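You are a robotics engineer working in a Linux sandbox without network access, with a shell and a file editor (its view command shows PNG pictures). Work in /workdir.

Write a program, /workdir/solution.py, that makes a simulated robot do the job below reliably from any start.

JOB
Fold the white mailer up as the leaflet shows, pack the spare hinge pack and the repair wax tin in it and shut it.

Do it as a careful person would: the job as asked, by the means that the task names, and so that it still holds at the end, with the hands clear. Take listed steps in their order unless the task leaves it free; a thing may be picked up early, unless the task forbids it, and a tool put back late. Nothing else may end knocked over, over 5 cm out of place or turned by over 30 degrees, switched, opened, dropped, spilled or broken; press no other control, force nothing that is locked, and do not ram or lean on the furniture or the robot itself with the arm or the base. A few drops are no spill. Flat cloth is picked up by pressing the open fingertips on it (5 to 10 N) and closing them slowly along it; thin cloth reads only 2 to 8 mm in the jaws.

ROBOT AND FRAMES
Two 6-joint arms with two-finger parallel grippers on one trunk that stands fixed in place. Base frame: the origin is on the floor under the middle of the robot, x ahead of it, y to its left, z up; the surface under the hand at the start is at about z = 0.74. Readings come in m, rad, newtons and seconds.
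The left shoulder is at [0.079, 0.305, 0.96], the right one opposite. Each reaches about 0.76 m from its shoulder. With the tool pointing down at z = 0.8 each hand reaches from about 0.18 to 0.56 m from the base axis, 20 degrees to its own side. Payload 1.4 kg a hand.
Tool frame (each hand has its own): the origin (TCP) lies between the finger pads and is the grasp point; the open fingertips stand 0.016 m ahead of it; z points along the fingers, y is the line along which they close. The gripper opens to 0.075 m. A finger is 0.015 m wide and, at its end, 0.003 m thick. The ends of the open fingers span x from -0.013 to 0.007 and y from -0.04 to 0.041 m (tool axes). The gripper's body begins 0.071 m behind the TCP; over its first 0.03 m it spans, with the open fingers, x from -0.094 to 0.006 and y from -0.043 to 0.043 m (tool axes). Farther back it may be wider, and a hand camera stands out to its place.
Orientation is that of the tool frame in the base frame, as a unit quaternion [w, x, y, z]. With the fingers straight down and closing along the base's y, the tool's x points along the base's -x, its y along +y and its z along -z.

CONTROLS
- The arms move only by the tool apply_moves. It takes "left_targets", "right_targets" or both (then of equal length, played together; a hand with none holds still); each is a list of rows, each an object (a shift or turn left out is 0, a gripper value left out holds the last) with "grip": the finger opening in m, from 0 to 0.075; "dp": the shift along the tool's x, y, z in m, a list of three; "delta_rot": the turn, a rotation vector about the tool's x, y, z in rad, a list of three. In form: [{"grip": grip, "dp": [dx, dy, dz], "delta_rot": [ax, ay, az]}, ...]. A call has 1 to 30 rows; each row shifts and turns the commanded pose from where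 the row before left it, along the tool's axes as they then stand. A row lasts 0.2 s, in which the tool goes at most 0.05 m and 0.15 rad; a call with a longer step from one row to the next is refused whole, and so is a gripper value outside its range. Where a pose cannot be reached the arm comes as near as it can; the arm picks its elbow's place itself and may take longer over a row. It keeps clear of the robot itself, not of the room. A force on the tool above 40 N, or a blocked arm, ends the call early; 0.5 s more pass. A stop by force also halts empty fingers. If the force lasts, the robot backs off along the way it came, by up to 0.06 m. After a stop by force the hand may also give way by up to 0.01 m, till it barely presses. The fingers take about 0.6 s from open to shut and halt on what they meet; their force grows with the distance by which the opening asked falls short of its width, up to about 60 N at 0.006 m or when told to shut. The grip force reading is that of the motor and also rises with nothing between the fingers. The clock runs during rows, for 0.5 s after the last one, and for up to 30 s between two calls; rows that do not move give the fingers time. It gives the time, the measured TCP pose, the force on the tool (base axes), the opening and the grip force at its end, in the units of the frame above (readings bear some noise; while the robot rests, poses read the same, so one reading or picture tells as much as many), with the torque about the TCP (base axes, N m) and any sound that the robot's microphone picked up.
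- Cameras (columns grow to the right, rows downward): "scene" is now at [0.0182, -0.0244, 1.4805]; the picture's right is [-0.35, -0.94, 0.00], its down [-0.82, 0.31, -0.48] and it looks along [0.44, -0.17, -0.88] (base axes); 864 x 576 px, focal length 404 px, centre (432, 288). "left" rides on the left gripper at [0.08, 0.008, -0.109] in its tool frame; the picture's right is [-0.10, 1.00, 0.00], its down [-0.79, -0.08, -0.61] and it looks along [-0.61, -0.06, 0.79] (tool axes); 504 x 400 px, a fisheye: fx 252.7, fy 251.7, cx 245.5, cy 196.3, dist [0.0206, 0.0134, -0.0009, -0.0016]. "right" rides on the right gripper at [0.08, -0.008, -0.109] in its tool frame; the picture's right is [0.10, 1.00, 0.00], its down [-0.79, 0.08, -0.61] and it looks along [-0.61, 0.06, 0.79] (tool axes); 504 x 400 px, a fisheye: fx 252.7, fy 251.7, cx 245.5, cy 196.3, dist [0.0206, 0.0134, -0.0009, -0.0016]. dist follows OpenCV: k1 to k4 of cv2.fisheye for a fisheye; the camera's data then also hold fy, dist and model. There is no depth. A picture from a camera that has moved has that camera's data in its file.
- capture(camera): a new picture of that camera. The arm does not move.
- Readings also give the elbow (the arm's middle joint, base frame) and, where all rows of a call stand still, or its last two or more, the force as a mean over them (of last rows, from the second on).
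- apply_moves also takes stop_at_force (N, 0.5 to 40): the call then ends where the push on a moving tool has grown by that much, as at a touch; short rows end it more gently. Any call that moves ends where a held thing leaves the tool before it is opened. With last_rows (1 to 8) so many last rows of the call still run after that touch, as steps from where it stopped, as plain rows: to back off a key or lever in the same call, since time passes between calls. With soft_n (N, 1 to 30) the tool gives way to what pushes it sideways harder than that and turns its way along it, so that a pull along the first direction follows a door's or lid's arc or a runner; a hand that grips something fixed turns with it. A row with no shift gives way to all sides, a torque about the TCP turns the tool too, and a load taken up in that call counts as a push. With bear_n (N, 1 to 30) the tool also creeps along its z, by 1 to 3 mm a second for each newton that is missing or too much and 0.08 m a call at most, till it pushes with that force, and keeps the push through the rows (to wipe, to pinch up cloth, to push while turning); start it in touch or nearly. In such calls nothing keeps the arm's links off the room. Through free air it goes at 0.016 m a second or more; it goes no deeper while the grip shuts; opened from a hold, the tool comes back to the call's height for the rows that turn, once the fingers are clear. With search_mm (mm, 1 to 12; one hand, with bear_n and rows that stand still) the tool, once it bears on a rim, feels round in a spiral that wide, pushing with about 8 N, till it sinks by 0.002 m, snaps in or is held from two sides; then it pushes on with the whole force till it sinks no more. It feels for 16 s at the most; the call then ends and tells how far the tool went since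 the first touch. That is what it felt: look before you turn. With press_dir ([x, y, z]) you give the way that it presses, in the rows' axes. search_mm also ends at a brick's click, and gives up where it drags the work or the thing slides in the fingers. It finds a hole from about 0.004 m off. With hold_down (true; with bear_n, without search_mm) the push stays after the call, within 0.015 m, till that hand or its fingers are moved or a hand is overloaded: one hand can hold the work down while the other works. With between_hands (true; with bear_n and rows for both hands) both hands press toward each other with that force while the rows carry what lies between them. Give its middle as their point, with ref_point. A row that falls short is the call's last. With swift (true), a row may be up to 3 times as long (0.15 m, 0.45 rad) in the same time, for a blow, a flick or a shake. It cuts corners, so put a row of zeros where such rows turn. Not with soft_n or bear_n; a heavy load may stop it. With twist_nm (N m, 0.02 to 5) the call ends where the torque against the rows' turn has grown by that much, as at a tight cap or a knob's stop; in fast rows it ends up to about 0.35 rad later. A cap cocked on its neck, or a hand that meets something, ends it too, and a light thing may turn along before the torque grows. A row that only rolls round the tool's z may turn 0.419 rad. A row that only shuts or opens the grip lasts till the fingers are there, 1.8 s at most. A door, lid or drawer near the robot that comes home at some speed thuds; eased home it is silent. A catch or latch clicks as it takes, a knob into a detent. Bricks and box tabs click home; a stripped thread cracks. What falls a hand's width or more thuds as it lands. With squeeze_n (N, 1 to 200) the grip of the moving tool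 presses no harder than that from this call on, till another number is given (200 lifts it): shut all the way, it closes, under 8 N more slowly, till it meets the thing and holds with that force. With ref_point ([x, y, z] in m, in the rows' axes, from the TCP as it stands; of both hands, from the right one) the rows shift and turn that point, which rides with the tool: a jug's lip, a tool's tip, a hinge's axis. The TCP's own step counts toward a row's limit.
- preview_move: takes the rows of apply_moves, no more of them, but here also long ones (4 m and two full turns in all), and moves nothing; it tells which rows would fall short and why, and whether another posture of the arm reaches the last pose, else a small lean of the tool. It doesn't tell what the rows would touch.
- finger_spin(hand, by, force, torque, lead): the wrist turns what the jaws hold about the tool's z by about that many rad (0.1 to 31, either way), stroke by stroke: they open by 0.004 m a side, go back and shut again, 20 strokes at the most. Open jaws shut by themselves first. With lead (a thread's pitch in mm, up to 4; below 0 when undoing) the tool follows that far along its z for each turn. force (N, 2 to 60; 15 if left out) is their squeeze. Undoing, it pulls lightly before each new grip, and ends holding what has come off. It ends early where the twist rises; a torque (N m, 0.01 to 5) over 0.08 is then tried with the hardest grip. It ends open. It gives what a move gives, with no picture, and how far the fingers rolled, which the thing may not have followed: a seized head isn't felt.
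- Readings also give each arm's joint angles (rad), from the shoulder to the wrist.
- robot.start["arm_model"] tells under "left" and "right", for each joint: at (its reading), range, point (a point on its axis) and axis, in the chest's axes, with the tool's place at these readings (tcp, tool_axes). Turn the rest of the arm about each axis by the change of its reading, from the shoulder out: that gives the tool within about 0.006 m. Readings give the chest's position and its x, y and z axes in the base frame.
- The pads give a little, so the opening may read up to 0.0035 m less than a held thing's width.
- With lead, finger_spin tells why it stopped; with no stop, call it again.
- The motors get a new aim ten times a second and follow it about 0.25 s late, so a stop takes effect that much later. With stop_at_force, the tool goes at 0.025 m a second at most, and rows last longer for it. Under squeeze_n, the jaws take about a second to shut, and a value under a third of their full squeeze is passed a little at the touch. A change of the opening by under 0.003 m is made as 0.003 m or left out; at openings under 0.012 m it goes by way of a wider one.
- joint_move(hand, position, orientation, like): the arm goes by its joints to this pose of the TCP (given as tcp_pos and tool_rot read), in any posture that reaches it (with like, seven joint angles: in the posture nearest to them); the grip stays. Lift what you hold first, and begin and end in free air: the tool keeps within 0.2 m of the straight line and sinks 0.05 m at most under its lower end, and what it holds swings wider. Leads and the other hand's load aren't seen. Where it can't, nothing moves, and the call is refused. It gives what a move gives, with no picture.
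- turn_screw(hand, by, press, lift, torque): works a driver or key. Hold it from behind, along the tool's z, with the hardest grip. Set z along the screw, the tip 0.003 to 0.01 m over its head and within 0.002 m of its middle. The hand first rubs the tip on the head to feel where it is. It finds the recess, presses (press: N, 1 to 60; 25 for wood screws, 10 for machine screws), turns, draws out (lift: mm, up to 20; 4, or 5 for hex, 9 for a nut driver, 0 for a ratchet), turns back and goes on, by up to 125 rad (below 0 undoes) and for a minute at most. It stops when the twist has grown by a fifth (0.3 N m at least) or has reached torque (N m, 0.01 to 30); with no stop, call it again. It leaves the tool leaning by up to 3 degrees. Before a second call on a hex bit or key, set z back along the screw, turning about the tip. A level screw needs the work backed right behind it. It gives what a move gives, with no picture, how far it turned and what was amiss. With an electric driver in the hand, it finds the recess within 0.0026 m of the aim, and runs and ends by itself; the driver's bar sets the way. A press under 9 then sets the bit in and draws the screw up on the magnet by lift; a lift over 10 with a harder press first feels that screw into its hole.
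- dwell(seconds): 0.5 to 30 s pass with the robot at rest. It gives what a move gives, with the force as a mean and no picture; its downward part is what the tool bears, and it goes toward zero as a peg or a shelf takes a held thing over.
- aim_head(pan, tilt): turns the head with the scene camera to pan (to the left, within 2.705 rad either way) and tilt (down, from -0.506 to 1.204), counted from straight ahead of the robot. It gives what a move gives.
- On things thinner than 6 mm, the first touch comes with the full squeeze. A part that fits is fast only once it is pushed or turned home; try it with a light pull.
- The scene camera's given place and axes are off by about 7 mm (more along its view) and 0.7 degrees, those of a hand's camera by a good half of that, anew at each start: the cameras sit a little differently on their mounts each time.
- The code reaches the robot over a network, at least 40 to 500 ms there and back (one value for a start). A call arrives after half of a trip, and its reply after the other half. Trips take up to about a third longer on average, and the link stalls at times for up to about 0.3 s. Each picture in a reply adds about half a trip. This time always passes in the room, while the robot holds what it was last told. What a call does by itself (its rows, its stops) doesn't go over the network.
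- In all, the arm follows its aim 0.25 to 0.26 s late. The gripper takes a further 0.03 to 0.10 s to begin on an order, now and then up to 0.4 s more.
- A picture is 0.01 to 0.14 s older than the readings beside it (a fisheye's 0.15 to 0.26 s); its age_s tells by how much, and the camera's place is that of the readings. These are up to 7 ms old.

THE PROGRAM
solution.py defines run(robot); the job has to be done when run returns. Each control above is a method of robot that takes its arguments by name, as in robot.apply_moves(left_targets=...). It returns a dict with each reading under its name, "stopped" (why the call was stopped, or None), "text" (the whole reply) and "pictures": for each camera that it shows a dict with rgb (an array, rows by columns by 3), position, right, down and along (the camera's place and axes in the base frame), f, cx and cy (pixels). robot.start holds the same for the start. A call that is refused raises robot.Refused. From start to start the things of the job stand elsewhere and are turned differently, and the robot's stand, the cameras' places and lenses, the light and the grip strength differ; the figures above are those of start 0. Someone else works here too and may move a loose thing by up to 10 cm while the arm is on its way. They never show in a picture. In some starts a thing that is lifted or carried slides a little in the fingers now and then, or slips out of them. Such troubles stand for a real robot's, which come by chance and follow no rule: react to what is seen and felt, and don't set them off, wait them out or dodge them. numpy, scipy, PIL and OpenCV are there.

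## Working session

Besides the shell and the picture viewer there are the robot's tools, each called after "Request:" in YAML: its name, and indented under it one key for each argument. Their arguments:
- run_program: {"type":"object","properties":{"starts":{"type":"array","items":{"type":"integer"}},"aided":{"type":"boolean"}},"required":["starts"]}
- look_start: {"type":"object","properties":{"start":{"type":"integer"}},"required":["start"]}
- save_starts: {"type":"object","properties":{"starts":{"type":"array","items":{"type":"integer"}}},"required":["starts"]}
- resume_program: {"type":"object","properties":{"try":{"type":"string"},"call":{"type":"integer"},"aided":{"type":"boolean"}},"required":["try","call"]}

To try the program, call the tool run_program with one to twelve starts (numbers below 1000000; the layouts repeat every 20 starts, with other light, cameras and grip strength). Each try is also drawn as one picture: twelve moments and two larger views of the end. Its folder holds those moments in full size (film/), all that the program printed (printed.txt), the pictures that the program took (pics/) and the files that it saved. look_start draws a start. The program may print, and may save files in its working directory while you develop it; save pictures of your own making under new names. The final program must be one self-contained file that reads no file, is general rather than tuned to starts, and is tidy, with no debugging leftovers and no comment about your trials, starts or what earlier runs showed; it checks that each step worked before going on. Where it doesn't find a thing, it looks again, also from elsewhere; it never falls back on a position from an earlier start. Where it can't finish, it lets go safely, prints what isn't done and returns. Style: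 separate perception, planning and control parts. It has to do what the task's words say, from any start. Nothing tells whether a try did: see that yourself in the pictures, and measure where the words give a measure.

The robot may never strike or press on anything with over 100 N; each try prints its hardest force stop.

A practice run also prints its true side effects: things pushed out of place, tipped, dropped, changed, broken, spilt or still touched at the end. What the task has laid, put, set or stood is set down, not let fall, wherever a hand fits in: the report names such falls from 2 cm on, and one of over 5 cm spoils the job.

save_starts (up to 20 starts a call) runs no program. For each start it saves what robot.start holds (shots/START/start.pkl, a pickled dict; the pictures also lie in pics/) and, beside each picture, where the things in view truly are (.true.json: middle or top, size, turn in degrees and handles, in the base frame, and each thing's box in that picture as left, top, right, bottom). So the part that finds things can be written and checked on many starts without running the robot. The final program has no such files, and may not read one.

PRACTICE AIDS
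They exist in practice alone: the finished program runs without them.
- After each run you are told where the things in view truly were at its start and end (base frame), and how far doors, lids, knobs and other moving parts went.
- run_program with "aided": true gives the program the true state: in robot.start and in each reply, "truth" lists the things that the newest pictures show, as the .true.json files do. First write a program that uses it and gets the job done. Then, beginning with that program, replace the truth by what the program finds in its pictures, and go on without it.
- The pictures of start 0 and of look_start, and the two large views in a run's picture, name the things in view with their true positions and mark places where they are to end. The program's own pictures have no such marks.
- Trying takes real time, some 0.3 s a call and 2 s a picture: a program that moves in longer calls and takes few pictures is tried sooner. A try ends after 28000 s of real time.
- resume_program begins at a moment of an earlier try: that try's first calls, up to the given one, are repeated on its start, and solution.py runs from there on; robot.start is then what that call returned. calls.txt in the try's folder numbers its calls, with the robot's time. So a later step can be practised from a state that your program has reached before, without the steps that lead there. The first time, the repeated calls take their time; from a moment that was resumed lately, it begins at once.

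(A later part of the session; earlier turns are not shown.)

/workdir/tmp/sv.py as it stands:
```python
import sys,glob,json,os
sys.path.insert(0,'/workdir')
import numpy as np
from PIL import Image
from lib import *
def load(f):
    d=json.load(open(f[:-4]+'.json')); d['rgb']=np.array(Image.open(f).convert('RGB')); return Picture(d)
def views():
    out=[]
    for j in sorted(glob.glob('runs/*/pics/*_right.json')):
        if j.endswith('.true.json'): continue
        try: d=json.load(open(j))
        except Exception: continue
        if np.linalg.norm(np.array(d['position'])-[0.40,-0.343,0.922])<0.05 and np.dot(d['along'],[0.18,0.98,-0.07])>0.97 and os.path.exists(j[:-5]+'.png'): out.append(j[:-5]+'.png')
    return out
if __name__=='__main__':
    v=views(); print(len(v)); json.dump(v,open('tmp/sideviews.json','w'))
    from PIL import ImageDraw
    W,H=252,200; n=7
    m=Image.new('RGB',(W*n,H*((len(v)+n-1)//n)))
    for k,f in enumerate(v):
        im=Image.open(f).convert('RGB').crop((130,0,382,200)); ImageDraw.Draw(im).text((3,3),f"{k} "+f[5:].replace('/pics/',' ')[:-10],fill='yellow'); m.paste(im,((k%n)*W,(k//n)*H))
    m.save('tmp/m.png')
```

Request:
run_program:
  starts: [120,121,122,123,124,125,126,127,128,129]
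  aided: false

```text
start 120: the program ran to its end; ended at 1620 s after 791 calls; force stops 0; side effects: none; picture: runs/106_start120/film.png
truly, at the start (base frame, m): white mailer middle [0.388, -0.162, 0.741], turned -52.0 degrees; spare hinge pack middle [0.351, 0.258, 0.75], turned 98.0 degrees; white mailer inside top [0.391, -0.16, 0.743], turned -52.0 degrees; repair wax tin middle [0.471, -0.55, 0.749], turned -140.0 degrees; white mailer front wall middle [0.309, -0.223, 0.741], turned to 0.0 degrees (shut 90.0, open 0.0); white mailer right front ear middle [0.392, -0.329, 0.741], turned to -0.0 degrees (shut 90.0, open 0.0); white mailer left front ear middle [0.228, -0.115, 0.741], turned to -0.0 degrees (shut 90.0, open 0.0); white mailer right outer wall middle [0.474, -0.274, 0.741], turned to 0.0 degrees (shut 90.0, open 0.0); white mailer right wall top middle [0.495, -0.303, 0.741], turned to 0.0 degrees (shut 90.0, open 0.0); white mailer left outer wall middle [0.302, -0.051, 0.741], turned to 0.0 degrees (shut 90.0, open 0.0); white mailer right inner wall middle [0.517, -0.331, 0.741], turned to 0.0 degrees (shut 90.0, open 0.0); white mailer back wall middle [0.466, -0.102, 0.741], turned to -0.0 degrees (shut 90.0, open 0.0); white mailer left wall top middle [0.28, -0.022, 0.741], turned to 0.0 degrees (shut 90.0, open 0.0); white mailer right back ear middle [0.547, -0.21, 0.741], turned to 0.0 degrees (shut 90.0, open 0.0); white mailer left inner wall middle [0.258, 0.006, 0.741], turned to 0.0 degrees (shut 90.0, open 0.0); white mailer left back ear middle [0.383, 0.004, 0.741], turned to 0.0 degrees (shut 90.0, open 0.0)
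truly, at the end (base frame, m): spare hinge pack middle [0.396, 0.041, 0.753], turned 179.0 degrees; white mailer left wall top middle [0.389, 0.109, 0.806], turned to 94.2 degrees (shut 90.0, open 0.0)
truly, parts that move: white mailer front wall turns from 90 (shut) to 0 (open) degrees: 0 at the start, 0 to 153.1 on the way, 89.3 at the end; white mailer right front ear turns from 90 (shut) to 0 (open) degrees: -0 at the start, -49.5 to 171.4 on the way, 89.6 at the end; white mailer left front ear turns from 90 (shut) to 0 (open) degrees: -0 at the start, -49.2 to 170.5 on the way, 89.6 at the end; white mailer right outer wall turns from 90 (shut) to 0 (open) degrees: 0 at the start, -4.3 to 90.4 on the way, 89.6 at the end; white mailer right wall top turns from 90 (shut) to 0 (open) degrees: 0 at the start, 0 to 99 on the way, 89.2 at the end; white mailer left outer wall turns from 90 (shut) to 0 (open) degrees: 0 at the start, 0 to 90.4 on the way, 89.6 at the end; white mailer right inner wall turns from 90 (shut) to 0 (open) degrees: 0 at the start, 0 to 108.6 on the way, 90.2 at the end; white mailer back wall turns from 90 (shut) to 0 (open) degrees: -0 at the start, -0 to 147.9 on the way, 91.1 at the end
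The mailer is folded, packed and shut.

start 121: the program ran to its end; ended at 1766 s after 747 calls; force stops 0; side effects: none; picture: runs/106_start121/film.png
truly, at the start (base frame, m): white mailer middle [0.379, -0.145, 0.741], turned -97.0 degrees; spare hinge pack middle [0.357, 0.299, 0.75], turned -124.0 degrees; white mailer inside top [0.383, -0.145, 0.743], turned -97.0 degrees; repair wax tin middle [0.56, -0.416, 0.749], turned 115.0 degrees; white mailer left front ear middle [0.298, 0.001, 0.741], turned to -0.0 degrees (shut 90.0, open 0.0); white mailer left outer wall middle [0.396, -0.005, 0.741], turned to 0.0 degrees (shut 90.0, open 0.0); white mailer left wall top middle [0.401, 0.031, 0.741], turned to 0.0 degrees (shut 90.0, open 0.0); white mailer left inner wall middle [0.405, 0.066, 0.741], turned to 0.0 degrees (shut 90.0, open 0.0); white mailer front wall middle [0.281, -0.132, 0.741], turned to 0.0 degrees (shut 90.0, open 0.0); white mailer left back ear middle [0.492, -0.023, 0.741], turned to 0.0 degrees (shut 90.0, open 0.0); white mailer right inner wall middle [0.352, -0.355, 0.741], turned to 0.0 degrees (shut 90.0, open 0.0); white mailer right wall top middle [0.357, -0.32, 0.741], turned to 0.0 degrees (shut 90.0, open 0.0); white mailer back wall middle [0.477, -0.157, 0.741], turned to -0.0 degrees (shut 90.0, open 0.0); white mailer right front ear middle [0.265, -0.266, 0.741], turned to -0.0 degrees (shut 90.0, open 0.0); white mailer right outer wall middle [0.361, -0.284, 0.741], turned to 0.0 degrees (shut 90.0, open 0.0); white mailer left lid wing middle [0.59, -0.049, 0.741], turned to 0.0 degrees (shut 90.0, open 0.0)
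truly, at the end (base frame, m): white mailer middle [0.385, 0.001, 0.741], turned -93.0 degrees; spare hinge pack middle [0.389, 0.042, 0.753], turned 177.0 degrees; white mailer right wall top middle [0.379, -0.104, 0.807], turned to 88.9 degrees (shut 90.0, open 0.0); white mailer right outer wall middle [0.379, -0.108, 0.774], turned to 89.6 degrees (shut 90.0, open 0.0)
truly, parts that move: white mailer left front ear turns from 90 (shut) to 0 (open) degrees: -0 at the start, -55.9 to 172 on the way, 89.6 at the end; white mailer left outer wall turns from 90 (shut) to 0 (open) degrees: 0 at the start, 0 to 90.4 on the way, 89.6 at the end; white mailer left wall top turns from 90 (shut) to 0 (open) degrees: 0 at the start, -0.4 to 98.9 on the way, 93.1 at the end; white mailer left inner wall turns from 90 (shut) to 0 (open) degrees: 0 at the start, -0.1 to 107.4 on the way, 86.2 at the end; white mailer front wall turns from 90 (shut) to 0 (open) degrees: 0 at the start, 0 to 154.8 on the way, 89.5 at the end; white mailer left back ear turns from 90 (shut) to 0 (open) degrees: 0 at the start, -27.8 to 172 on the way, 89.6 at the end; white mailer right inner wall turns from 90 (shut) to 0 (open) degrees: 0 at the start, 0 to 108.5 on the way, 90.5 at the end; white mailer right wall top turns from 90 (shut) to 0 (open) degrees: 0 at the start, 0 to 98.8 on the way, 88.9 at the end
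The mailer is folded, packed and shut.

start 122: the program ran to its end; ended at 2081 s after 892 calls; force stops 0; side effects: none; picture: runs/106_start122/film.png
truly, at the start (base frame, m): white mailer middle [0.453, -0.042, 0.741], turned 77.0 degrees; spare hinge pack middle [0.342, 0.272, 0.75], turned 5.0 degrees; white mailer inside top [0.45, -0.042, 0.743], turned 77.0 degrees; repair wax tin middle [0.415, -0.485, 0.749], turned 168.0 degrees; white mailer right lid wing middle [0.287, 0.12, 0.741], turned to 0.0 degrees (shut 90.0, open 0.0); white mailer lid middle [0.262, 0.001, 0.741], turned to 0.0 degrees (shut 90.0, open 0.0); white mailer tuck flap middle [0.17, 0.022, 0.741], turned to -0.0 degrees (shut 90.0, open 0.0); white mailer back wall middle [0.357, -0.02, 0.741], turned to -0.0 degrees (shut 90.0, open 0.0); white mailer right back ear middle [0.388, 0.111, 0.741], turned to 0.0 degrees (shut 90.0, open 0.0); white mailer left lid wing middle [0.234, -0.117, 0.741], turned to 0.0 degrees (shut 90.0, open 0.0); white mailer right outer wall middle [0.485, 0.095, 0.741], turned to 0.0 degrees (shut 90.0, open 0.0); white mailer left back ear middle [0.328, -0.152, 0.741], turned to 0.0 degrees (shut 90.0, open 0.0); white mailer right wall top middle [0.493, 0.13, 0.741], turned to 0.0 degrees (shut 90.0, open 0.0); white mailer right inner wall middle [0.5, 0.164, 0.741], turned to 0.0 degrees (shut 90.0, open 0.0); white mailer left outer wall middle [0.422, -0.18, 0.741], turned to 0.0 degrees (shut 90.0, open 0.0); white mailer front wall middle [0.55, -0.064, 0.741], turned to 0.0 degrees (shut 90.0, open 0.0)
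truly, at the end (base frame, m): white mailer middle [0.385, 0.0, 0.741], turned -90.0 degrees; spare hinge pack middle [0.384, 0.041, 0.753], turned -1.0 degrees
truly, parts that move: white mailer right lid wing turns from 90 (shut) to 0 (open) degrees: 0 at the start, 0 to 169 on the way, 90 at the end; white mailer lid turns from 90 (shut) to 0 (open) degrees: 0 at the start, -2.3 to 91.3 on the way, 91.3 at the end; white mailer tuck flap turns from 90 (shut) to 0 (open) degrees: -0 at the start, -0.9 to 115.8 on the way, 88.3 at the end; white mailer back wall turns from 90 (shut) to 0 (open) degrees: -0 at the start, -0 to 148.9 on the way, 90.7 at the end; white mailer right back ear turns from 90 (shut) to 0 (open) degrees: 0 at the start, -31.7 to 171.8 on the way, 89.6 at the end; white mailer left lid wing turns from 90 (shut) to 0 (open) degrees: 0 at the start, 0 to 168.8 on the way, 90.5 at the end; white mailer right outer wall turns from 90 (shut) to 0 (open) degrees: 0 at the start, -6 to 90.5 on the way, 89.6 at the end; white mailer left back ear turns from 90 (shut) to 0 (open) degrees: 0 at the start, -29.6 to 172 on the way, 89.6 at the end
the right hand's jaws stand at 0.0 mm
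The mailer is folded, packed and shut.

start 123: the program ran to its end; ended at 1558 s after 778 calls; force stops 0; side effects: none; picture: runs/106_start123/film.png
truly, at the start (base frame, m): white mailer middle [0.368, 0.092, 0.741], turned -108.0 degrees; spare hinge pack middle [0.538, 0.346, 0.75], turned 157.0 degrees; white mailer inside top [0.372, 0.09, 0.743], turned -108.0 degrees; repair wax tin middle [0.377, -0.23, 0.749], turned 2.0 degrees; white mailer right wall top middle [0.313, -0.076, 0.741], turned to 0.0 degrees (shut 90.0, open 0.0); white mailer right outer wall middle [0.324, -0.042, 0.741], turned to 0.0 degrees (shut 90.0, open 0.0); white mailer right inner wall middle [0.301, -0.11, 0.741], turned to 0.0 degrees (shut 90.0, open 0.0); white mailer right back ear middle [0.419, -0.067, 0.741], turned to 0.0 degrees (shut 90.0, open 0.0); white mailer right front ear middle [0.233, -0.006, 0.741], turned to -0.0 degrees (shut 90.0, open 0.0); white mailer back wall middle [0.462, 0.061, 0.741], turned to -0.0 degrees (shut 90.0, open 0.0); white mailer right lid wing middle [0.518, -0.086, 0.741], turned to 0.0 degrees (shut 90.0, open 0.0); white mailer front wall middle [0.274, 0.123, 0.741], turned to 0.0 degrees (shut 90.0, open 0.0); white mailer lid middle [0.555, 0.03, 0.741], turned to 0.0 degrees (shut 90.0, open 0.0); white mailer left outer wall middle [0.412, 0.226, 0.741], turned to 0.0 degrees (shut 90.0, open 0.0); white mailer left front ear middle [0.317, 0.25, 0.741], turned to -0.0 degrees (shut 90.0, open 0.0); white mailer left back ear middle [0.503, 0.189, 0.741], turned to 0.0 degrees (shut 90.0, open 0.0)
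truly, at the end (base frame, m): white mailer middle [0.388, -0.003, 0.741], turned -92.0 degrees; spare hinge pack middle [0.392, 0.037, 0.753], turned 177.0 degrees
truly, parts that move: white mailer right wall top turns from 90 (shut) to 0 (open) degrees: 0 at the start, 0 to 98.8 on the way, 90.2 at the end; white mailer right outer wall turns from 90 (shut) to 0 (open) degrees: 0 at the start, -5.4 to 90.4 on the way, 89.6 at the end; white mailer right inner wall turns from 90 (shut) to 0 (open) degrees: 0 at the start, -0.3 to 108.4 on the way, 89.1 at the end; white mailer right back ear turns from 90 (shut) to 0 (open) degrees: 0 at the start, -31 to 172 on the way, 89.6 at the end; white mailer right front ear turns from 90 (shut) to 0 (open) degrees: -0 at the start, -71.2 to 171 on the way, 89.6 at the end; white mailer back wall turns from 90 (shut) to 0 (open) degrees: -0 at the start, -0 to 149.4 on the way, 90.9 at the end; white mailer right lid wing turns from 90 (shut) to 0 (open) degrees: 0 at the start, 0 to 168.8 on the way, 89.1 at the end; white mailer front wall turns from 90 (shut) to 0 (open) degrees: 0 at the start, 0 to 158.8 on the way, 89.4 at the end
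a move was cut short: stopped in row 4 (right hand): the held thing left the tool; the commanded pose is now the measured one
The mailer is folded, packed and shut.

start 124: the program ran to its end; ended at 1955 s after 831 calls; force stops 0; side effects: none; picture: runs/106_start124/film.png
truly, at the start (base frame, m): white mailer middle [0.494, -0.126, 0.741], turned 156.0 degrees; spare hinge pack middle [0.384, 0.162, 0.75], turned -70.0 degrees; white mailer inside top [0.492, -0.13, 0.743], turned 156.0 degrees; repair wax tin middle [0.49, -0.499, 0.749], turned 114.0 degrees; white mailer tuck flap middle [0.374, -0.39, 0.741], turned to -0.0 degrees (shut 90.0, open 0.0); white mailer right lid wing middle [0.302, -0.256, 0.741], turned to 0.0 degrees (shut 90.0, open 0.0); white mailer lid middle [0.413, -0.305, 0.741], turned to 0.0 degrees (shut 90.0, open 0.0); white mailer left lid wing middle [0.523, -0.356, 0.741], turned to 0.0 degrees (shut 90.0, open 0.0); white mailer right front ear middle [0.412, 0.019, 0.741], turned to -0.0 degrees (shut 90.0, open 0.0); white mailer right back ear middle [0.331, -0.159, 0.741], turned to 0.0 degrees (shut 90.0, open 0.0)
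truly, at the end (base frame, m): white mailer middle [0.388, -0.002, 0.741], turned -91.0 degrees; spare hinge pack middle [0.391, 0.037, 0.753], turned -1.0 degrees; white mailer right wall top middle [0.387, -0.107, 0.807], turned to 89.3 degrees (shut 90.0, open 0.0)
truly, parts that move: white mailer tuck flap turns from 90 (shut) to 0 (open) degrees: -0 at the start, -0.1 to 119.8 on the way, 88.2 at the end; white mailer right lid wing turns from 90 (shut) to 0 (open) degrees: 0 at the start, 0 to 169.8 on the way, 91.1 at the end; white mailer lid turns from 90 (shut) to 0 (open) degrees: 0 at the start, -2.4 to 91.5 on the way, 91.4 at the end; white mailer left lid wing turns from 90 (shut) to 0 (open) degrees: 0 at the start, 0 to 169.6 on the way, 91.1 at the end; white mailer right front ear turns from 90 (shut) to 0 (open) degrees: -0 at the start, -71.3 to 172 on the way, 89.6 at the end; white mailer right back ear turns from 90 (shut) to 0 (open) degrees: 0 at the start, -32.2 to 170.7 on the way, 89.6 at the end; white mailer back wall turns from 90 (shut) to 0 (open) degrees: -0 at the start, -0 to 149.8 on the way, 90.6 at the end; white mailer right outer wall turns from 90 (shut) to 0 (open) degrees: 0 at the start, -6.6 to 90.5 on the way, 89.6 at the end
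The mailer is folded, packed and shut.

start 125: the program ran to its end; ended at 1910 s after 784 calls; force stops 0; side effects: none; picture: runs/106_start125/film.png
truly, at the start (base frame, m): white mailer middle [0.454, -0.075, 0.741], turned -114.0 degrees; spare hinge pack middle [0.586, 0.37, 0.75], turned 87.0 degrees; white mailer inside top [0.457, -0.077, 0.743], turned -114.0 degrees; repair wax tin middle [0.489, -0.4, 0.749], turned 53.0 degrees; white mailer right outer wall middle [0.397, -0.204, 0.741], turned to 0.0 degrees (shut 90.0, open 0.0); white mailer right wall top middle [0.383, -0.237, 0.741], turned to 0.0 degrees (shut 90.0, open 0.0); white mailer right inner wall middle [0.368, -0.269, 0.741], turned to 0.0 degrees (shut 90.0, open 0.0); white mailer right front ear middle [0.31, -0.159, 0.741], turned to -0.0 degrees (shut 90.0, open 0.0); white mailer right back ear middle [0.489, -0.238, 0.741], turned to 0.0 degrees (shut 90.0, open 0.0); white mailer front wall middle [0.363, -0.035, 0.741], turned to 0.0 degrees (shut 90.0, open 0.0); white mailer back wall middle [0.545, -0.115, 0.741], turned to -0.0 degrees (shut 90.0, open 0.0); white mailer right lid wing middle [0.586, -0.266, 0.741], turned to 0.0 degrees (shut 90.0, open 0.0); white mailer lid middle [0.634, -0.154, 0.741], turned to 0.0 degrees (shut 90.0, open 0.0); white mailer left outer wall middle [0.511, 0.054, 0.741], turned to 0.0 degrees (shut 90.0, open 0.0); white mailer left front ear middle [0.419, 0.088, 0.741], turned to -0.0 degrees (shut 90.0, open 0.0); white mailer left back ear middle [0.598, 0.009, 0.741], turned to 0.0 degrees (shut 90.0, open 0.0)
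truly, at the end (base frame, m): white mailer middle [0.391, -0.011, 0.741], turned -91.0 degrees; spare hinge pack middle [0.393, 0.028, 0.753], turned -1.0 degrees; white mailer right wall top middle [0.389, -0.116, 0.807], turned to 90.3 degrees (shut 90.0, open 0.0); white mailer right outer wall middle [0.389, -0.12, 0.774], turned to 89.6 degrees (shut 90.0, open 0.0)
truly, parts that move: white mailer right outer wall turns from 90 (shut) to 0 (open) degrees: 0 at the start, -5.4 to 90.5 on the way, 89.6 at the end; white mailer right wall top turns from 90 (shut) to 0 (open) degrees: 0 at the start, 0 to 99.1 on the way, 90.3 at the end; white mailer right inner wall turns from 90 (shut) to 0 (open) degrees: 0 at the start, 0 to 103 on the way, 89.1 at the end; white mailer right front ear turns from 90 (shut) to 0 (open) degrees: -0 at the start, -70.5 to 171.3 on the way, 89.6 at the end; white mailer right back ear turns from 90 (shut) to 0 (open) degrees: 0 at the start, -29.2 to 172 on the way, 89.6 at the end; white mailer front wall turns from 90 (shut) to 0 (open) degrees: 0 at the start, 0 to 158.8 on the way, 89.6 at the end; white mailer back wall turns from 90 (shut) to 0 (open) degrees: -0 at the start, -0 to 148.8 on the way, 90.5 at the end; white mailer right lid wing turns from 90 (shut) to 0 (open) degrees: 0 at the start, 0 to 169.6 on the way, 90.9 at the end
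The mailer is folded, packed and shut.

start 126: the program ran to its end; ended at 1765 s after 764 calls; force stops 0; side effects: none; picture: runs/106_start126/film.png
truly, at the start (base frame, m): white mailer middle [0.454, -0.044, 0.741], turned -119.0 degrees; spare hinge pack middle [0.665, 0.25, 0.75], turned 115.0 degrees; white mailer inside top [0.458, -0.046, 0.743], turned -119.0 degrees; repair wax tin middle [0.554, -0.379, 0.749], turned 55.0 degrees; white mailer right wall top middle [0.369, -0.199, 0.741], turned to 0.0 degrees (shut 90.0, open 0.0); white mailer right outer wall middle [0.386, -0.168, 0.741], turned to 0.0 degrees (shut 90.0, open 0.0); white mailer right inner wall middle [0.352, -0.23, 0.741], turned to 0.0 degrees (shut 90.0, open 0.0); white mailer right front ear middle [0.304, -0.115, 0.741], turned to -0.0 degrees (shut 90.0, open 0.0); white mailer right back ear middle [0.475, -0.209, 0.741], turned to 0.0 degrees (shut 90.0, open 0.0); white mailer front wall middle [0.367, 0.003, 0.741], turned to 0.0 degrees (shut 90.0, open 0.0); white mailer back wall middle [0.541, -0.092, 0.741], turned to -0.0 degrees (shut 90.0, open 0.0); white mailer right lid wing middle [0.569, -0.246, 0.741], turned to 0.0 degrees (shut 90.0, open 0.0); white mailer lid middle [0.626, -0.138, 0.741], turned to 0.0 degrees (shut 90.0, open 0.0); white mailer left outer wall middle [0.522, 0.08, 0.741], turned to 0.0 degrees (shut 90.0, open 0.0); white mailer left front ear middle [0.433, 0.121, 0.741], turned to -0.0 degrees (shut 90.0, open 0.0); white mailer left back ear middle [0.605, 0.027, 0.741], turned to 0.0 degrees (shut 90.0, open 0.0)
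truly, at the end (base frame, m): white mailer middle [0.4, -0.009, 0.741], turned -88.0 degrees; spare hinge pack middle [0.404, 0.032, 0.753], turned -178.0 degrees
truly, parts that move: white mailer right wall top turns from 90 (shut) to 0 (open) degrees: 0 at the start, 0 to 99.1 on the way, 90.1 at the end; white mailer right outer wall turns from 90 (shut) to 0 (open) degrees: 0 at the start, -6.7 to 90.5 on the way, 89.6 at the end; white mailer right inner wall turns from 90 (shut) to 0 (open) degrees: 0 at the start, 0 to 109.5 on the way, 89.2 at the end; white mailer right front ear turns from 90 (shut) to 0 (open) degrees: -0 at the start, -69.8 to 171.2 on the way, 89.6 at the end; white mailer right back ear turns from 90 (shut) to 0 (open) degrees: 0 at the start, -29.8 to 172 on the way, 89.6 at the end; white mailer front wall turns from 90 (shut) to 0 (open) degrees: 0 at the start, 0 to 158.8 on the way, 89.7 at the end; white mailer back wall turns from 90 (shut) to 0 (open) degrees: -0 at the start, -0 to 148.6 on the way, 90.6 at the end; white mailer right lid wing turns from 90 (shut) to 0 (open) degrees: 0 at the start, 0 to 168.6 on the way, 89.3 at the end
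The mailer is folded, packed and shut.

start 127: the program ran to its end; ended at 1541 s after 727 calls; force stops 0; side effects: none; picture: runs/106_start127/film.png
truly, at the start (base frame, m): white mailer middle [0.348, -0.082, 0.741], turned -80.0 degrees; spare hinge pack middle [0.376, 0.283, 0.75], turned 69.0 degrees; white mailer inside top [0.352, -0.081, 0.743], turned -80.0 degrees; repair wax tin middle [0.483, -0.503, 0.749], turned -126.0 degrees; white mailer left outer wall middle [0.324, 0.057, 0.741], turned to 0.0 degrees (shut 90.0, open 0.0); white mailer left front ear middle [0.229, 0.035, 0.741], turned to -0.0 degrees (shut 90.0, open 0.0); white mailer left wall top middle [0.318, 0.093, 0.741], turned to 0.0 degrees (shut 90.0, open 0.0); white mailer left inner wall middle [0.313, 0.127, 0.741], turned to 0.0 degrees (shut 90.0, open 0.0); white mailer left back ear middle [0.422, 0.067, 0.741], turned to 0.0 degrees (shut 90.0, open 0.0); white mailer front wall middle [0.25, -0.098, 0.741], turned to 0.0 degrees (shut 90.0, open 0.0); white mailer back wall middle [0.446, -0.065, 0.741], turned to -0.0 degrees (shut 90.0, open 0.0); white mailer left lid wing middle [0.523, 0.071, 0.741], turned to 0.0 degrees (shut 90.0, open 0.0); white mailer right front ear middle [0.274, -0.231, 0.741], turned to -0.0 degrees (shut 90.0, open 0.0); white mailer lid middle [0.542, -0.049, 0.741], turned to 0.0 degrees (shut 90.0, open 0.0); white mailer right outer wall middle [0.371, -0.221, 0.741], turned to 0.0 degrees (shut 90.0, open 0.0); white mailer right inner wall middle [0.383, -0.291, 0.741], turned to 0.0 degrees (shut 90.0, open 0.0)
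truly, at the end (base frame, m): white mailer middle [0.4, 0.006, 0.741], turned -89.0 degrees; spare hinge pack middle [0.401, 0.046, 0.753], turned 2.0 degrees; white mailer left wall top middle [0.398, 0.112, 0.806], turned to 93.2 degrees (shut 90.0, open 0.0)
truly, parts that move: white mailer left outer wall turns from 90 (shut) to 0 (open) degrees: 0 at the start, -0.3 to 90.4 on the way, 89.6 at the end; white mailer left front ear turns from 90 (shut) to 0 (open) degrees: -0 at the start, -70.7 to 171.1 on the way, 89.6 at the end; white mailer left wall top turns from 90 (shut) to 0 (open) degrees: 0 at the start, -0.4 to 98.5 on the way, 93.2 at the end; white mailer left inner wall turns from 90 (shut) to 0 (open) degrees: 0 at the start, -0.1 to 104.9 on the way, 86.2 at the end; white mailer left back ear turns from 90 (shut) to 0 (open) degrees: 0 at the start, -26.5 to 170.7 on the way, 89.6 at the end; white mailer front wall turns from 90 (shut) to 0 (open) degrees: 0 at the start, 0 to 158.8 on the way, 89.3 at the end; white mailer back wall turns from 90 (shut) to 0 (open) degrees: -0 at the start, -0 to 148.1 on the way, 91 at the end; white mailer left lid wing turns from 90 (shut) to 0 (open) degrees: 0 at the start, 0 to 168.4 on the way, 89.1 at the end
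The mailer is folded, packed and shut.

start 128: the program ran to its end; ended at 2003 s after 927 calls; force stops 0; side effects: none; picture: runs/106_start128/film.png
truly, at the start (base frame, m): white mailer middle [0.391, -0.033, 0.741], turned 129.0 degrees; spare hinge pack middle [0.477, 0.303, 0.75], turned -29.0 degrees; white mailer inside top [0.387, -0.036, 0.743], turned 129.0 degrees; repair wax tin middle [0.433, -0.363, 0.749], turned -72.0 degrees; white mailer back wall middle [0.313, -0.095, 0.741], turned to -0.0 degrees (shut 90.0, open 0.0); white mailer lid middle [0.237, -0.156, 0.741], turned to -0.0 degrees (shut 90.0, open 0.0); white mailer right wall top middle [0.28, 0.105, 0.741], turned to 0.0 degrees (shut 90.0, open 0.0); white mailer right inner wall middle [0.258, 0.132, 0.741], turned to 0.0 degrees (shut 90.0, open 0.0); white mailer right outer wall middle [0.303, 0.077, 0.741], turned to 0.0 degrees (shut 90.0, open 0.0); white mailer left lid wing middle [0.312, -0.252, 0.741], turned to 0.0 degrees (shut 90.0, open 0.0); white mailer left back ear middle [0.398, -0.2, 0.741], turned to 0.0 degrees (shut 90.0, open 0.0); white mailer right back ear middle [0.23, 0.011, 0.741], turned to 0.0 degrees (shut 90.0, open 0.0); white mailer right front ear middle [0.383, 0.133, 0.741], turned to -0.0 degrees (shut 90.0, open 0.0); white mailer tuck flap middle [0.164, -0.215, 0.741], turned to -0.0 degrees (shut 90.0, open 0.0); white mailer right lid wing middle [0.16, -0.062, 0.741], turned to 0.0 degrees (shut 90.0, open 0.0); white mailer left outer wall middle [0.479, -0.143, 0.741], turned to 0.0 degrees (shut 90.0, open 0.0)
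truly, at the end (base frame, m): white mailer middle [0.389, -0.004, 0.741], turned -91.0 degrees; spare hinge pack middle [0.392, 0.033, 0.753], turned -1.0 degrees; white mailer right wall top middle [0.387, -0.109, 0.807], turned to 89.9 degrees (shut 90.0, open 0.0); white mailer right outer wall middle [0.387, -0.113, 0.774], turned to 89.6 degrees (shut 90.0, open 0.0)
truly, parts that move: white mailer back wall turns from 90 (shut) to 0 (open) degrees: -0 at the start, -0.1 to 149.3 on the way, 90.7 at the end; white mailer lid turns from 90 (shut) to 0 (open) degrees: -0 at the start, -3.7 to 91.3 on the way, 91.3 at the end; white mailer right wall top turns from 90 (shut) to 0 (open) degrees: 0 at the start, -0.1 to 98.8 on the way, 89.9 at the end; white mailer right inner wall turns from 90 (shut) to 0 (open) degrees: 0 at the start, 0 to 109 on the way, 89.4 at the end; white mailer right outer wall turns from 90 (shut) to 0 (open) degrees: 0 at the start, -7.4 to 90.5 on the way, 89.6 at the end; white mailer left lid wing turns from 90 (shut) to 0 (open) degrees: 0 at the start, 0 to 169.2 on the way, 89.7 at the end; white mailer left back ear turns from 90 (shut) to 0 (open) degrees: 0 at the start, -30.2 to 172 on the way, 89.6 at the end; white mailer right back ear turns from 90 (shut) to 0 (open) degrees: 0 at the start, -31 to 172 on the way, 89.6 at the end
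The mailer is folded, packed and shut.

start 129: the program ran to its end; ended at 1755 s after 735 calls; force stops 0; side effects: none; picture: runs/106_start129/film.png
truly, at the start (base frame, m): white mailer middle [0.374, 0.016, 0.741], turned -153.0 degrees; spare hinge pack middle [0.341, 0.231, 0.75], turned 154.0 degrees; white mailer inside top [0.376, 0.012, 0.743], turned -153.0 degrees; repair wax tin middle [0.37, -0.34, 0.749], turned 65.0 degrees; white mailer front wall middle [0.329, 0.103, 0.741], turned to 0.0 degrees (shut 90.0, open 0.0); white mailer left front ear middle [0.449, 0.164, 0.741], turned to -0.0 degrees (shut 90.0, open 0.0); white mailer right back ear middle [0.299, -0.133, 0.741], turned to 0.0 degrees (shut 90.0, open 0.0); white mailer right lid wing middle [0.357, -0.216, 0.741], turned to 0.0 degrees (shut 90.0, open 0.0); white mailer left outer wall middle [0.499, 0.08, 0.741], turned to 0.0 degrees (shut 90.0, open 0.0); white mailer right outer wall middle [0.249, -0.049, 0.741], turned to -0.0 degrees (shut 90.0, open 0.0); white mailer right wall top middle [0.217, -0.065, 0.741], turned to -0.0 degrees (shut 90.0, open 0.0); white mailer right inner wall middle [0.185, -0.082, 0.741], turned to -0.0 degrees (shut 90.0, open 0.0); white mailer left wall top middle [0.531, 0.097, 0.741], turned to 0.0 degrees (shut 90.0, open 0.0); white mailer right front ear middle [0.209, 0.041, 0.741], turned to -0.0 degrees (shut 90.0, open 0.0); white mailer back wall middle [0.419, -0.073, 0.741], turned to -0.0 degrees (shut 90.0, open 0.0); white mailer lid middle [0.464, -0.159, 0.741], turned to 0.0 degrees (shut 90.0, open 0.0)
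truly, at the end (base frame, m): white mailer middle [0.386, 0.006, 0.741], turned -87.0 degrees; spare hinge pack middle [0.38, 0.061, 0.753], turned -177.0 degrees
truly, parts that move: white mailer front wall turns from 90 (shut) to 0 (open) degrees: 0 at the start, 0 to 158.9 on the way, 89.4 at the end; white mailer left front ear turns from 90 (shut) to 0 (open) degrees: -0 at the start, -70.7 to 171.1 on the way, 89.6 at the end; white mailer right back ear turns from 90 (shut) to 0 (open) degrees: 0 at the start, -29.9 to 171.7 on the way, 89.6 at the end; white mailer right lid wing turns from 90 (shut) to 0 (open) degrees: 0 at the start, 0 to 168.6 on the way, 89.4 at the end; white mailer left outer wall turns from 90 (shut) to 0 (open) degrees: 0 at the start, -0.2 to 90.4 on the way, 89.6 at the end; white mailer right outer wall turns from 90 (shut) to 0 (open) degrees: -0 at the start, -6.3 to 90.5 on the way, 89.6 at the end; white mailer right wall top turns from 90 (shut) to 0 (open) degrees: -0 at the start, -0 to 99.1 on the way, 89.1 at the end; white mailer right inner wall turns from 90 (shut) to 0 (open) degrees: -0 at the start, -0 to 109.8 on the way, 90.2 at the end
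The mailer is folded, packed and shut.
```

```bash
cd /workdir && cmp solution.py final_106.py && echo same && ls && cat tmp/ends.py && cat tmp/seq.py && python tmp/ends.py 106 120 121 122 123 124 125 126 127 128 129
```

```text
same
__pycache__
body.py
build.sh
ctl.py
dev.py
dry.py
ed.py
final_092.py
final_106.py
fit.py
full.py
hx.py
last.sh
lib.py
mc.py
mock.py
mont.py
old
p.sh
pics
plot.py
po.py
q.sh
r.sh
runs
scan.py
seg.sh
shots
solution.py
src
start0
t5.py
t6.py
t7.py
tmp
import sys,glob
from PIL import Image, ImageDraw
run=sys.argv[1]; starts=list(map(int,sys.argv[2:]))
W,H=378,300
cols=5; rows=(len(starts)+cols-1)//cols
M=Image.new('RGB',(cols*W,rows*2*H))
for i,s in enumerate(starts):
    d=f'/workdir/runs/{run}_start{s}/pics/'
    r=sorted(glob.glob(d+'*_right.png'))[-1]; c=sorted(glob.glob(d+'*_scene.png'))[-1]
    a=Image.open(r).convert('RGB').resize((W,H)); b=Image.open(c).convert('RGB').crop((282,130,582,368)).resize((W,H))
    ImageDraw.Draw(a).text((5,5),str(s),fill=(255,255,0))
    M.paste(a,((i%cols)*W,(i//cols)*2*H)); M.paste(b,((i%cols)*W,(i//cols)*2*H+H))
M.save('/workdir/tmp/m.png')
import sys,glob,os,json
import numpy as np
from PIL import Image, ImageDraw
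sys.path.insert(0,'/workdir/tmp')
from sv import load
d=sys.argv[1]; first=int(sys.argv[2]) if len(sys.argv)>2 else 0; last=int(sys.argv[3]) if len(sys.argv)>3 else 9999
fs=sorted(glob.glob(f'runs/{d}/pics/*_scene.png'),key=lambda f:int(os.path.basename(f).split('_')[0]))
fs=[f for f in fs if first<=int(os.path.basename(f).split('_')[0])<=last]
W,H=260,200;n=7
m=Image.new('RGB',(W*n,H*((len(fs)+n-1)//n)))
for k,f in enumerate(fs):
    p=load(f); c=p.pixels(np.array([0.42,0,0.77])); s=p.focal[0]/404
    im=Image.fromarray(p.rgb).crop((c[0]-130*s,c[1]-100*s,c[0]+130*s,c[1]+100*s)).resize((W,H),Image.LANCZOS)
    ImageDraw.Draw(im).text((3,3),os.path.basename(f)[:-10],fill='yellow'); m.paste(im,((k%n)*W,(k//n)*H))
m.save('tmp/m.png'); print(len(fs))
```

View /workdir/tmp/m.png

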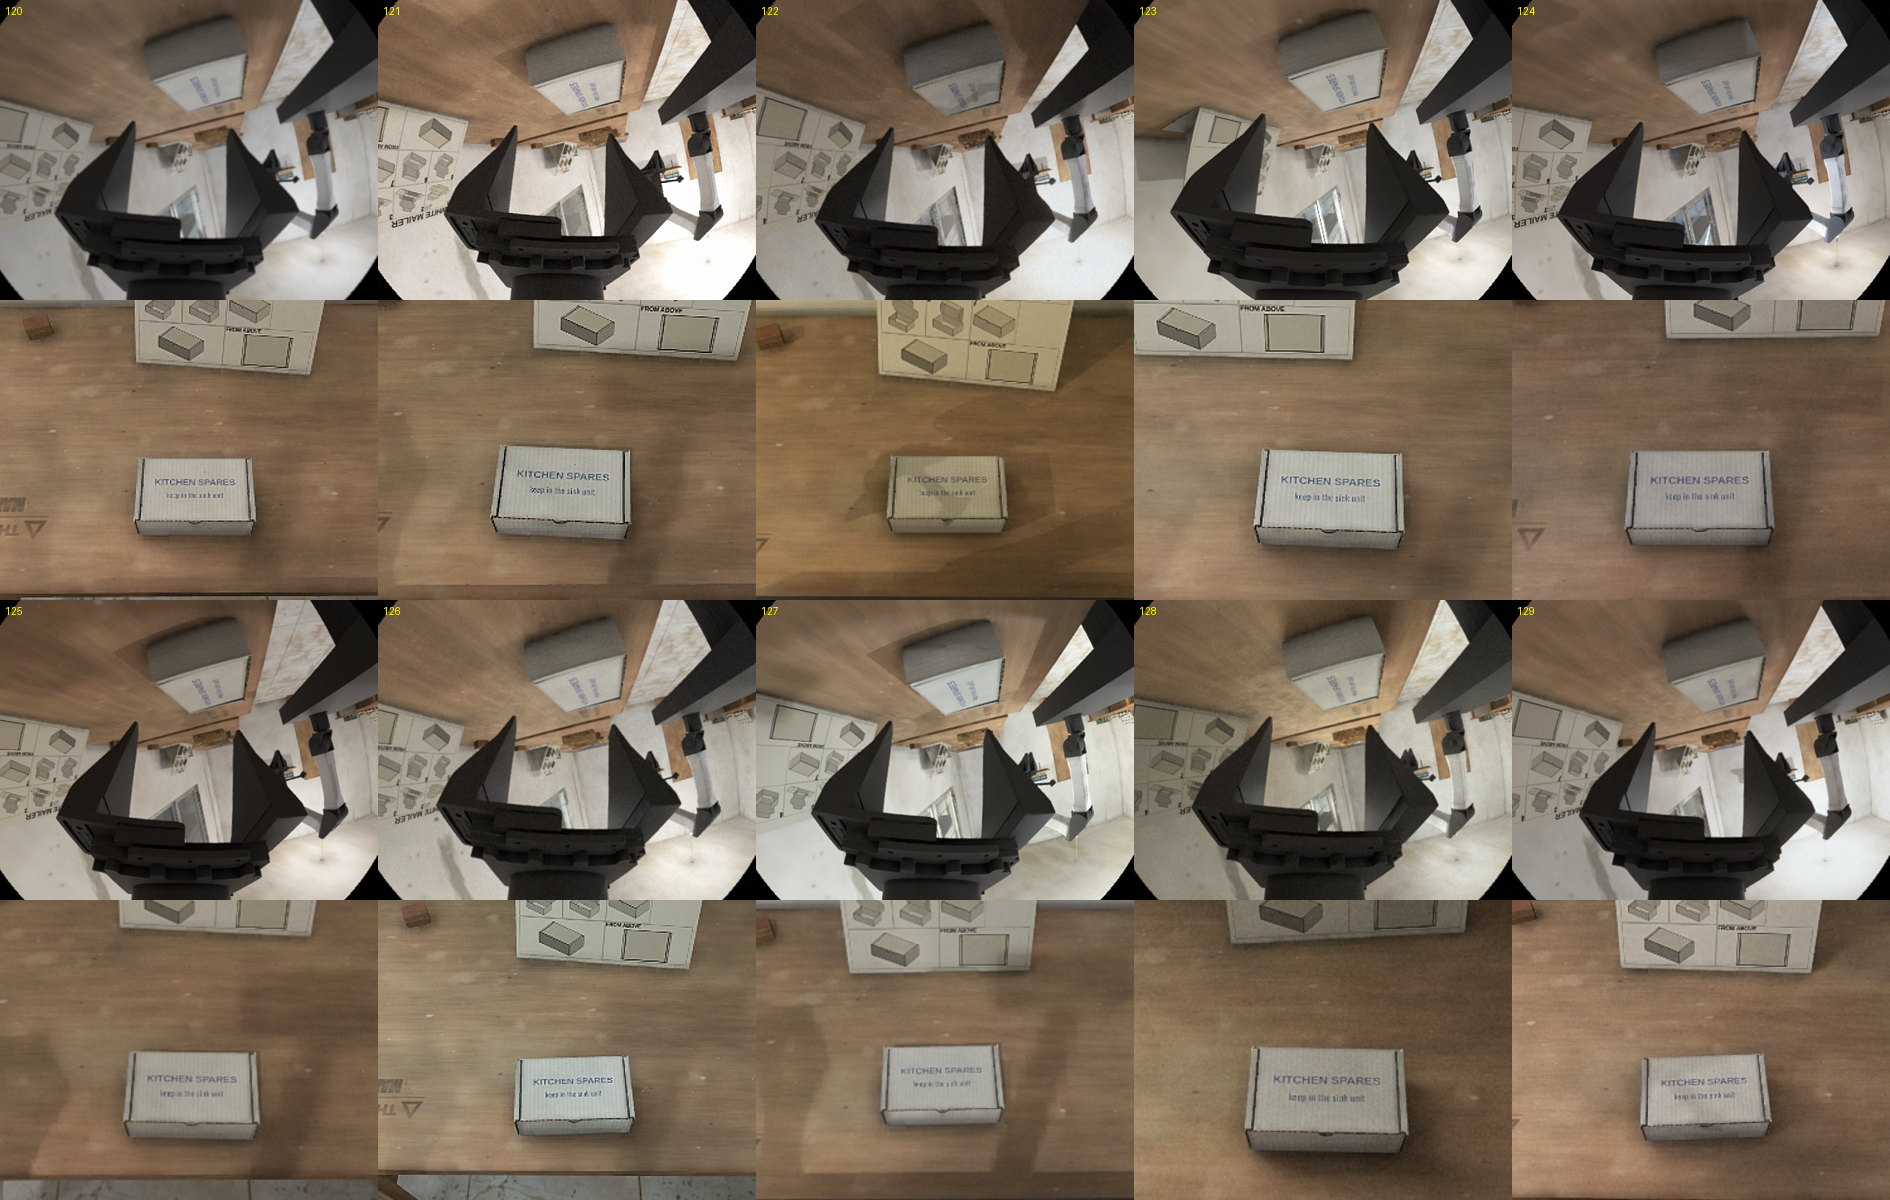

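```bash
cd /workdir && for s in 120 121 122 123 124 125 126 127 128 129; do echo "== $s"; cat runs/106_start$s/printed.txt | cut -c1-200; ls runs/106_start$s/pics/*_scene.png | wc -l; done; ls runs/106_start123; grep -n -i "left the tool\|thud\|jaws" runs/106_start123/calls.txt | cut -c1-260 | head
```

```text
== 120
The mailer is folded, packed and shut.
48
== 121
The mailer is folded, packed and shut.
45
== 122
the right hand's jaws stand at 0.0 mm
The mailer is folded, packed and shut.
56
== 123
a move was cut short: stopped in row 4 (right hand): the held thing left the tool; the commanded pose is now the measured one
The mailer is folded, packed and shut.
48
== 124
The mailer is folded, packed and shut.
53
== 125
The mailer is folded, packed and shut.
48
== 126
The mailer is folded, packed and shut.
46
== 127
The mailer is folded, packed and shut.
44
== 128
The mailer is folded, packed and shut.
59
== 129
The mailer is folded, packed and shut.
46
calls.txt
film
film.png
pics
printed.txt
solution.py
```

```bash
cd /workdir && python tmp/seq.py 106_start123 0 9999
```

```text
48
```

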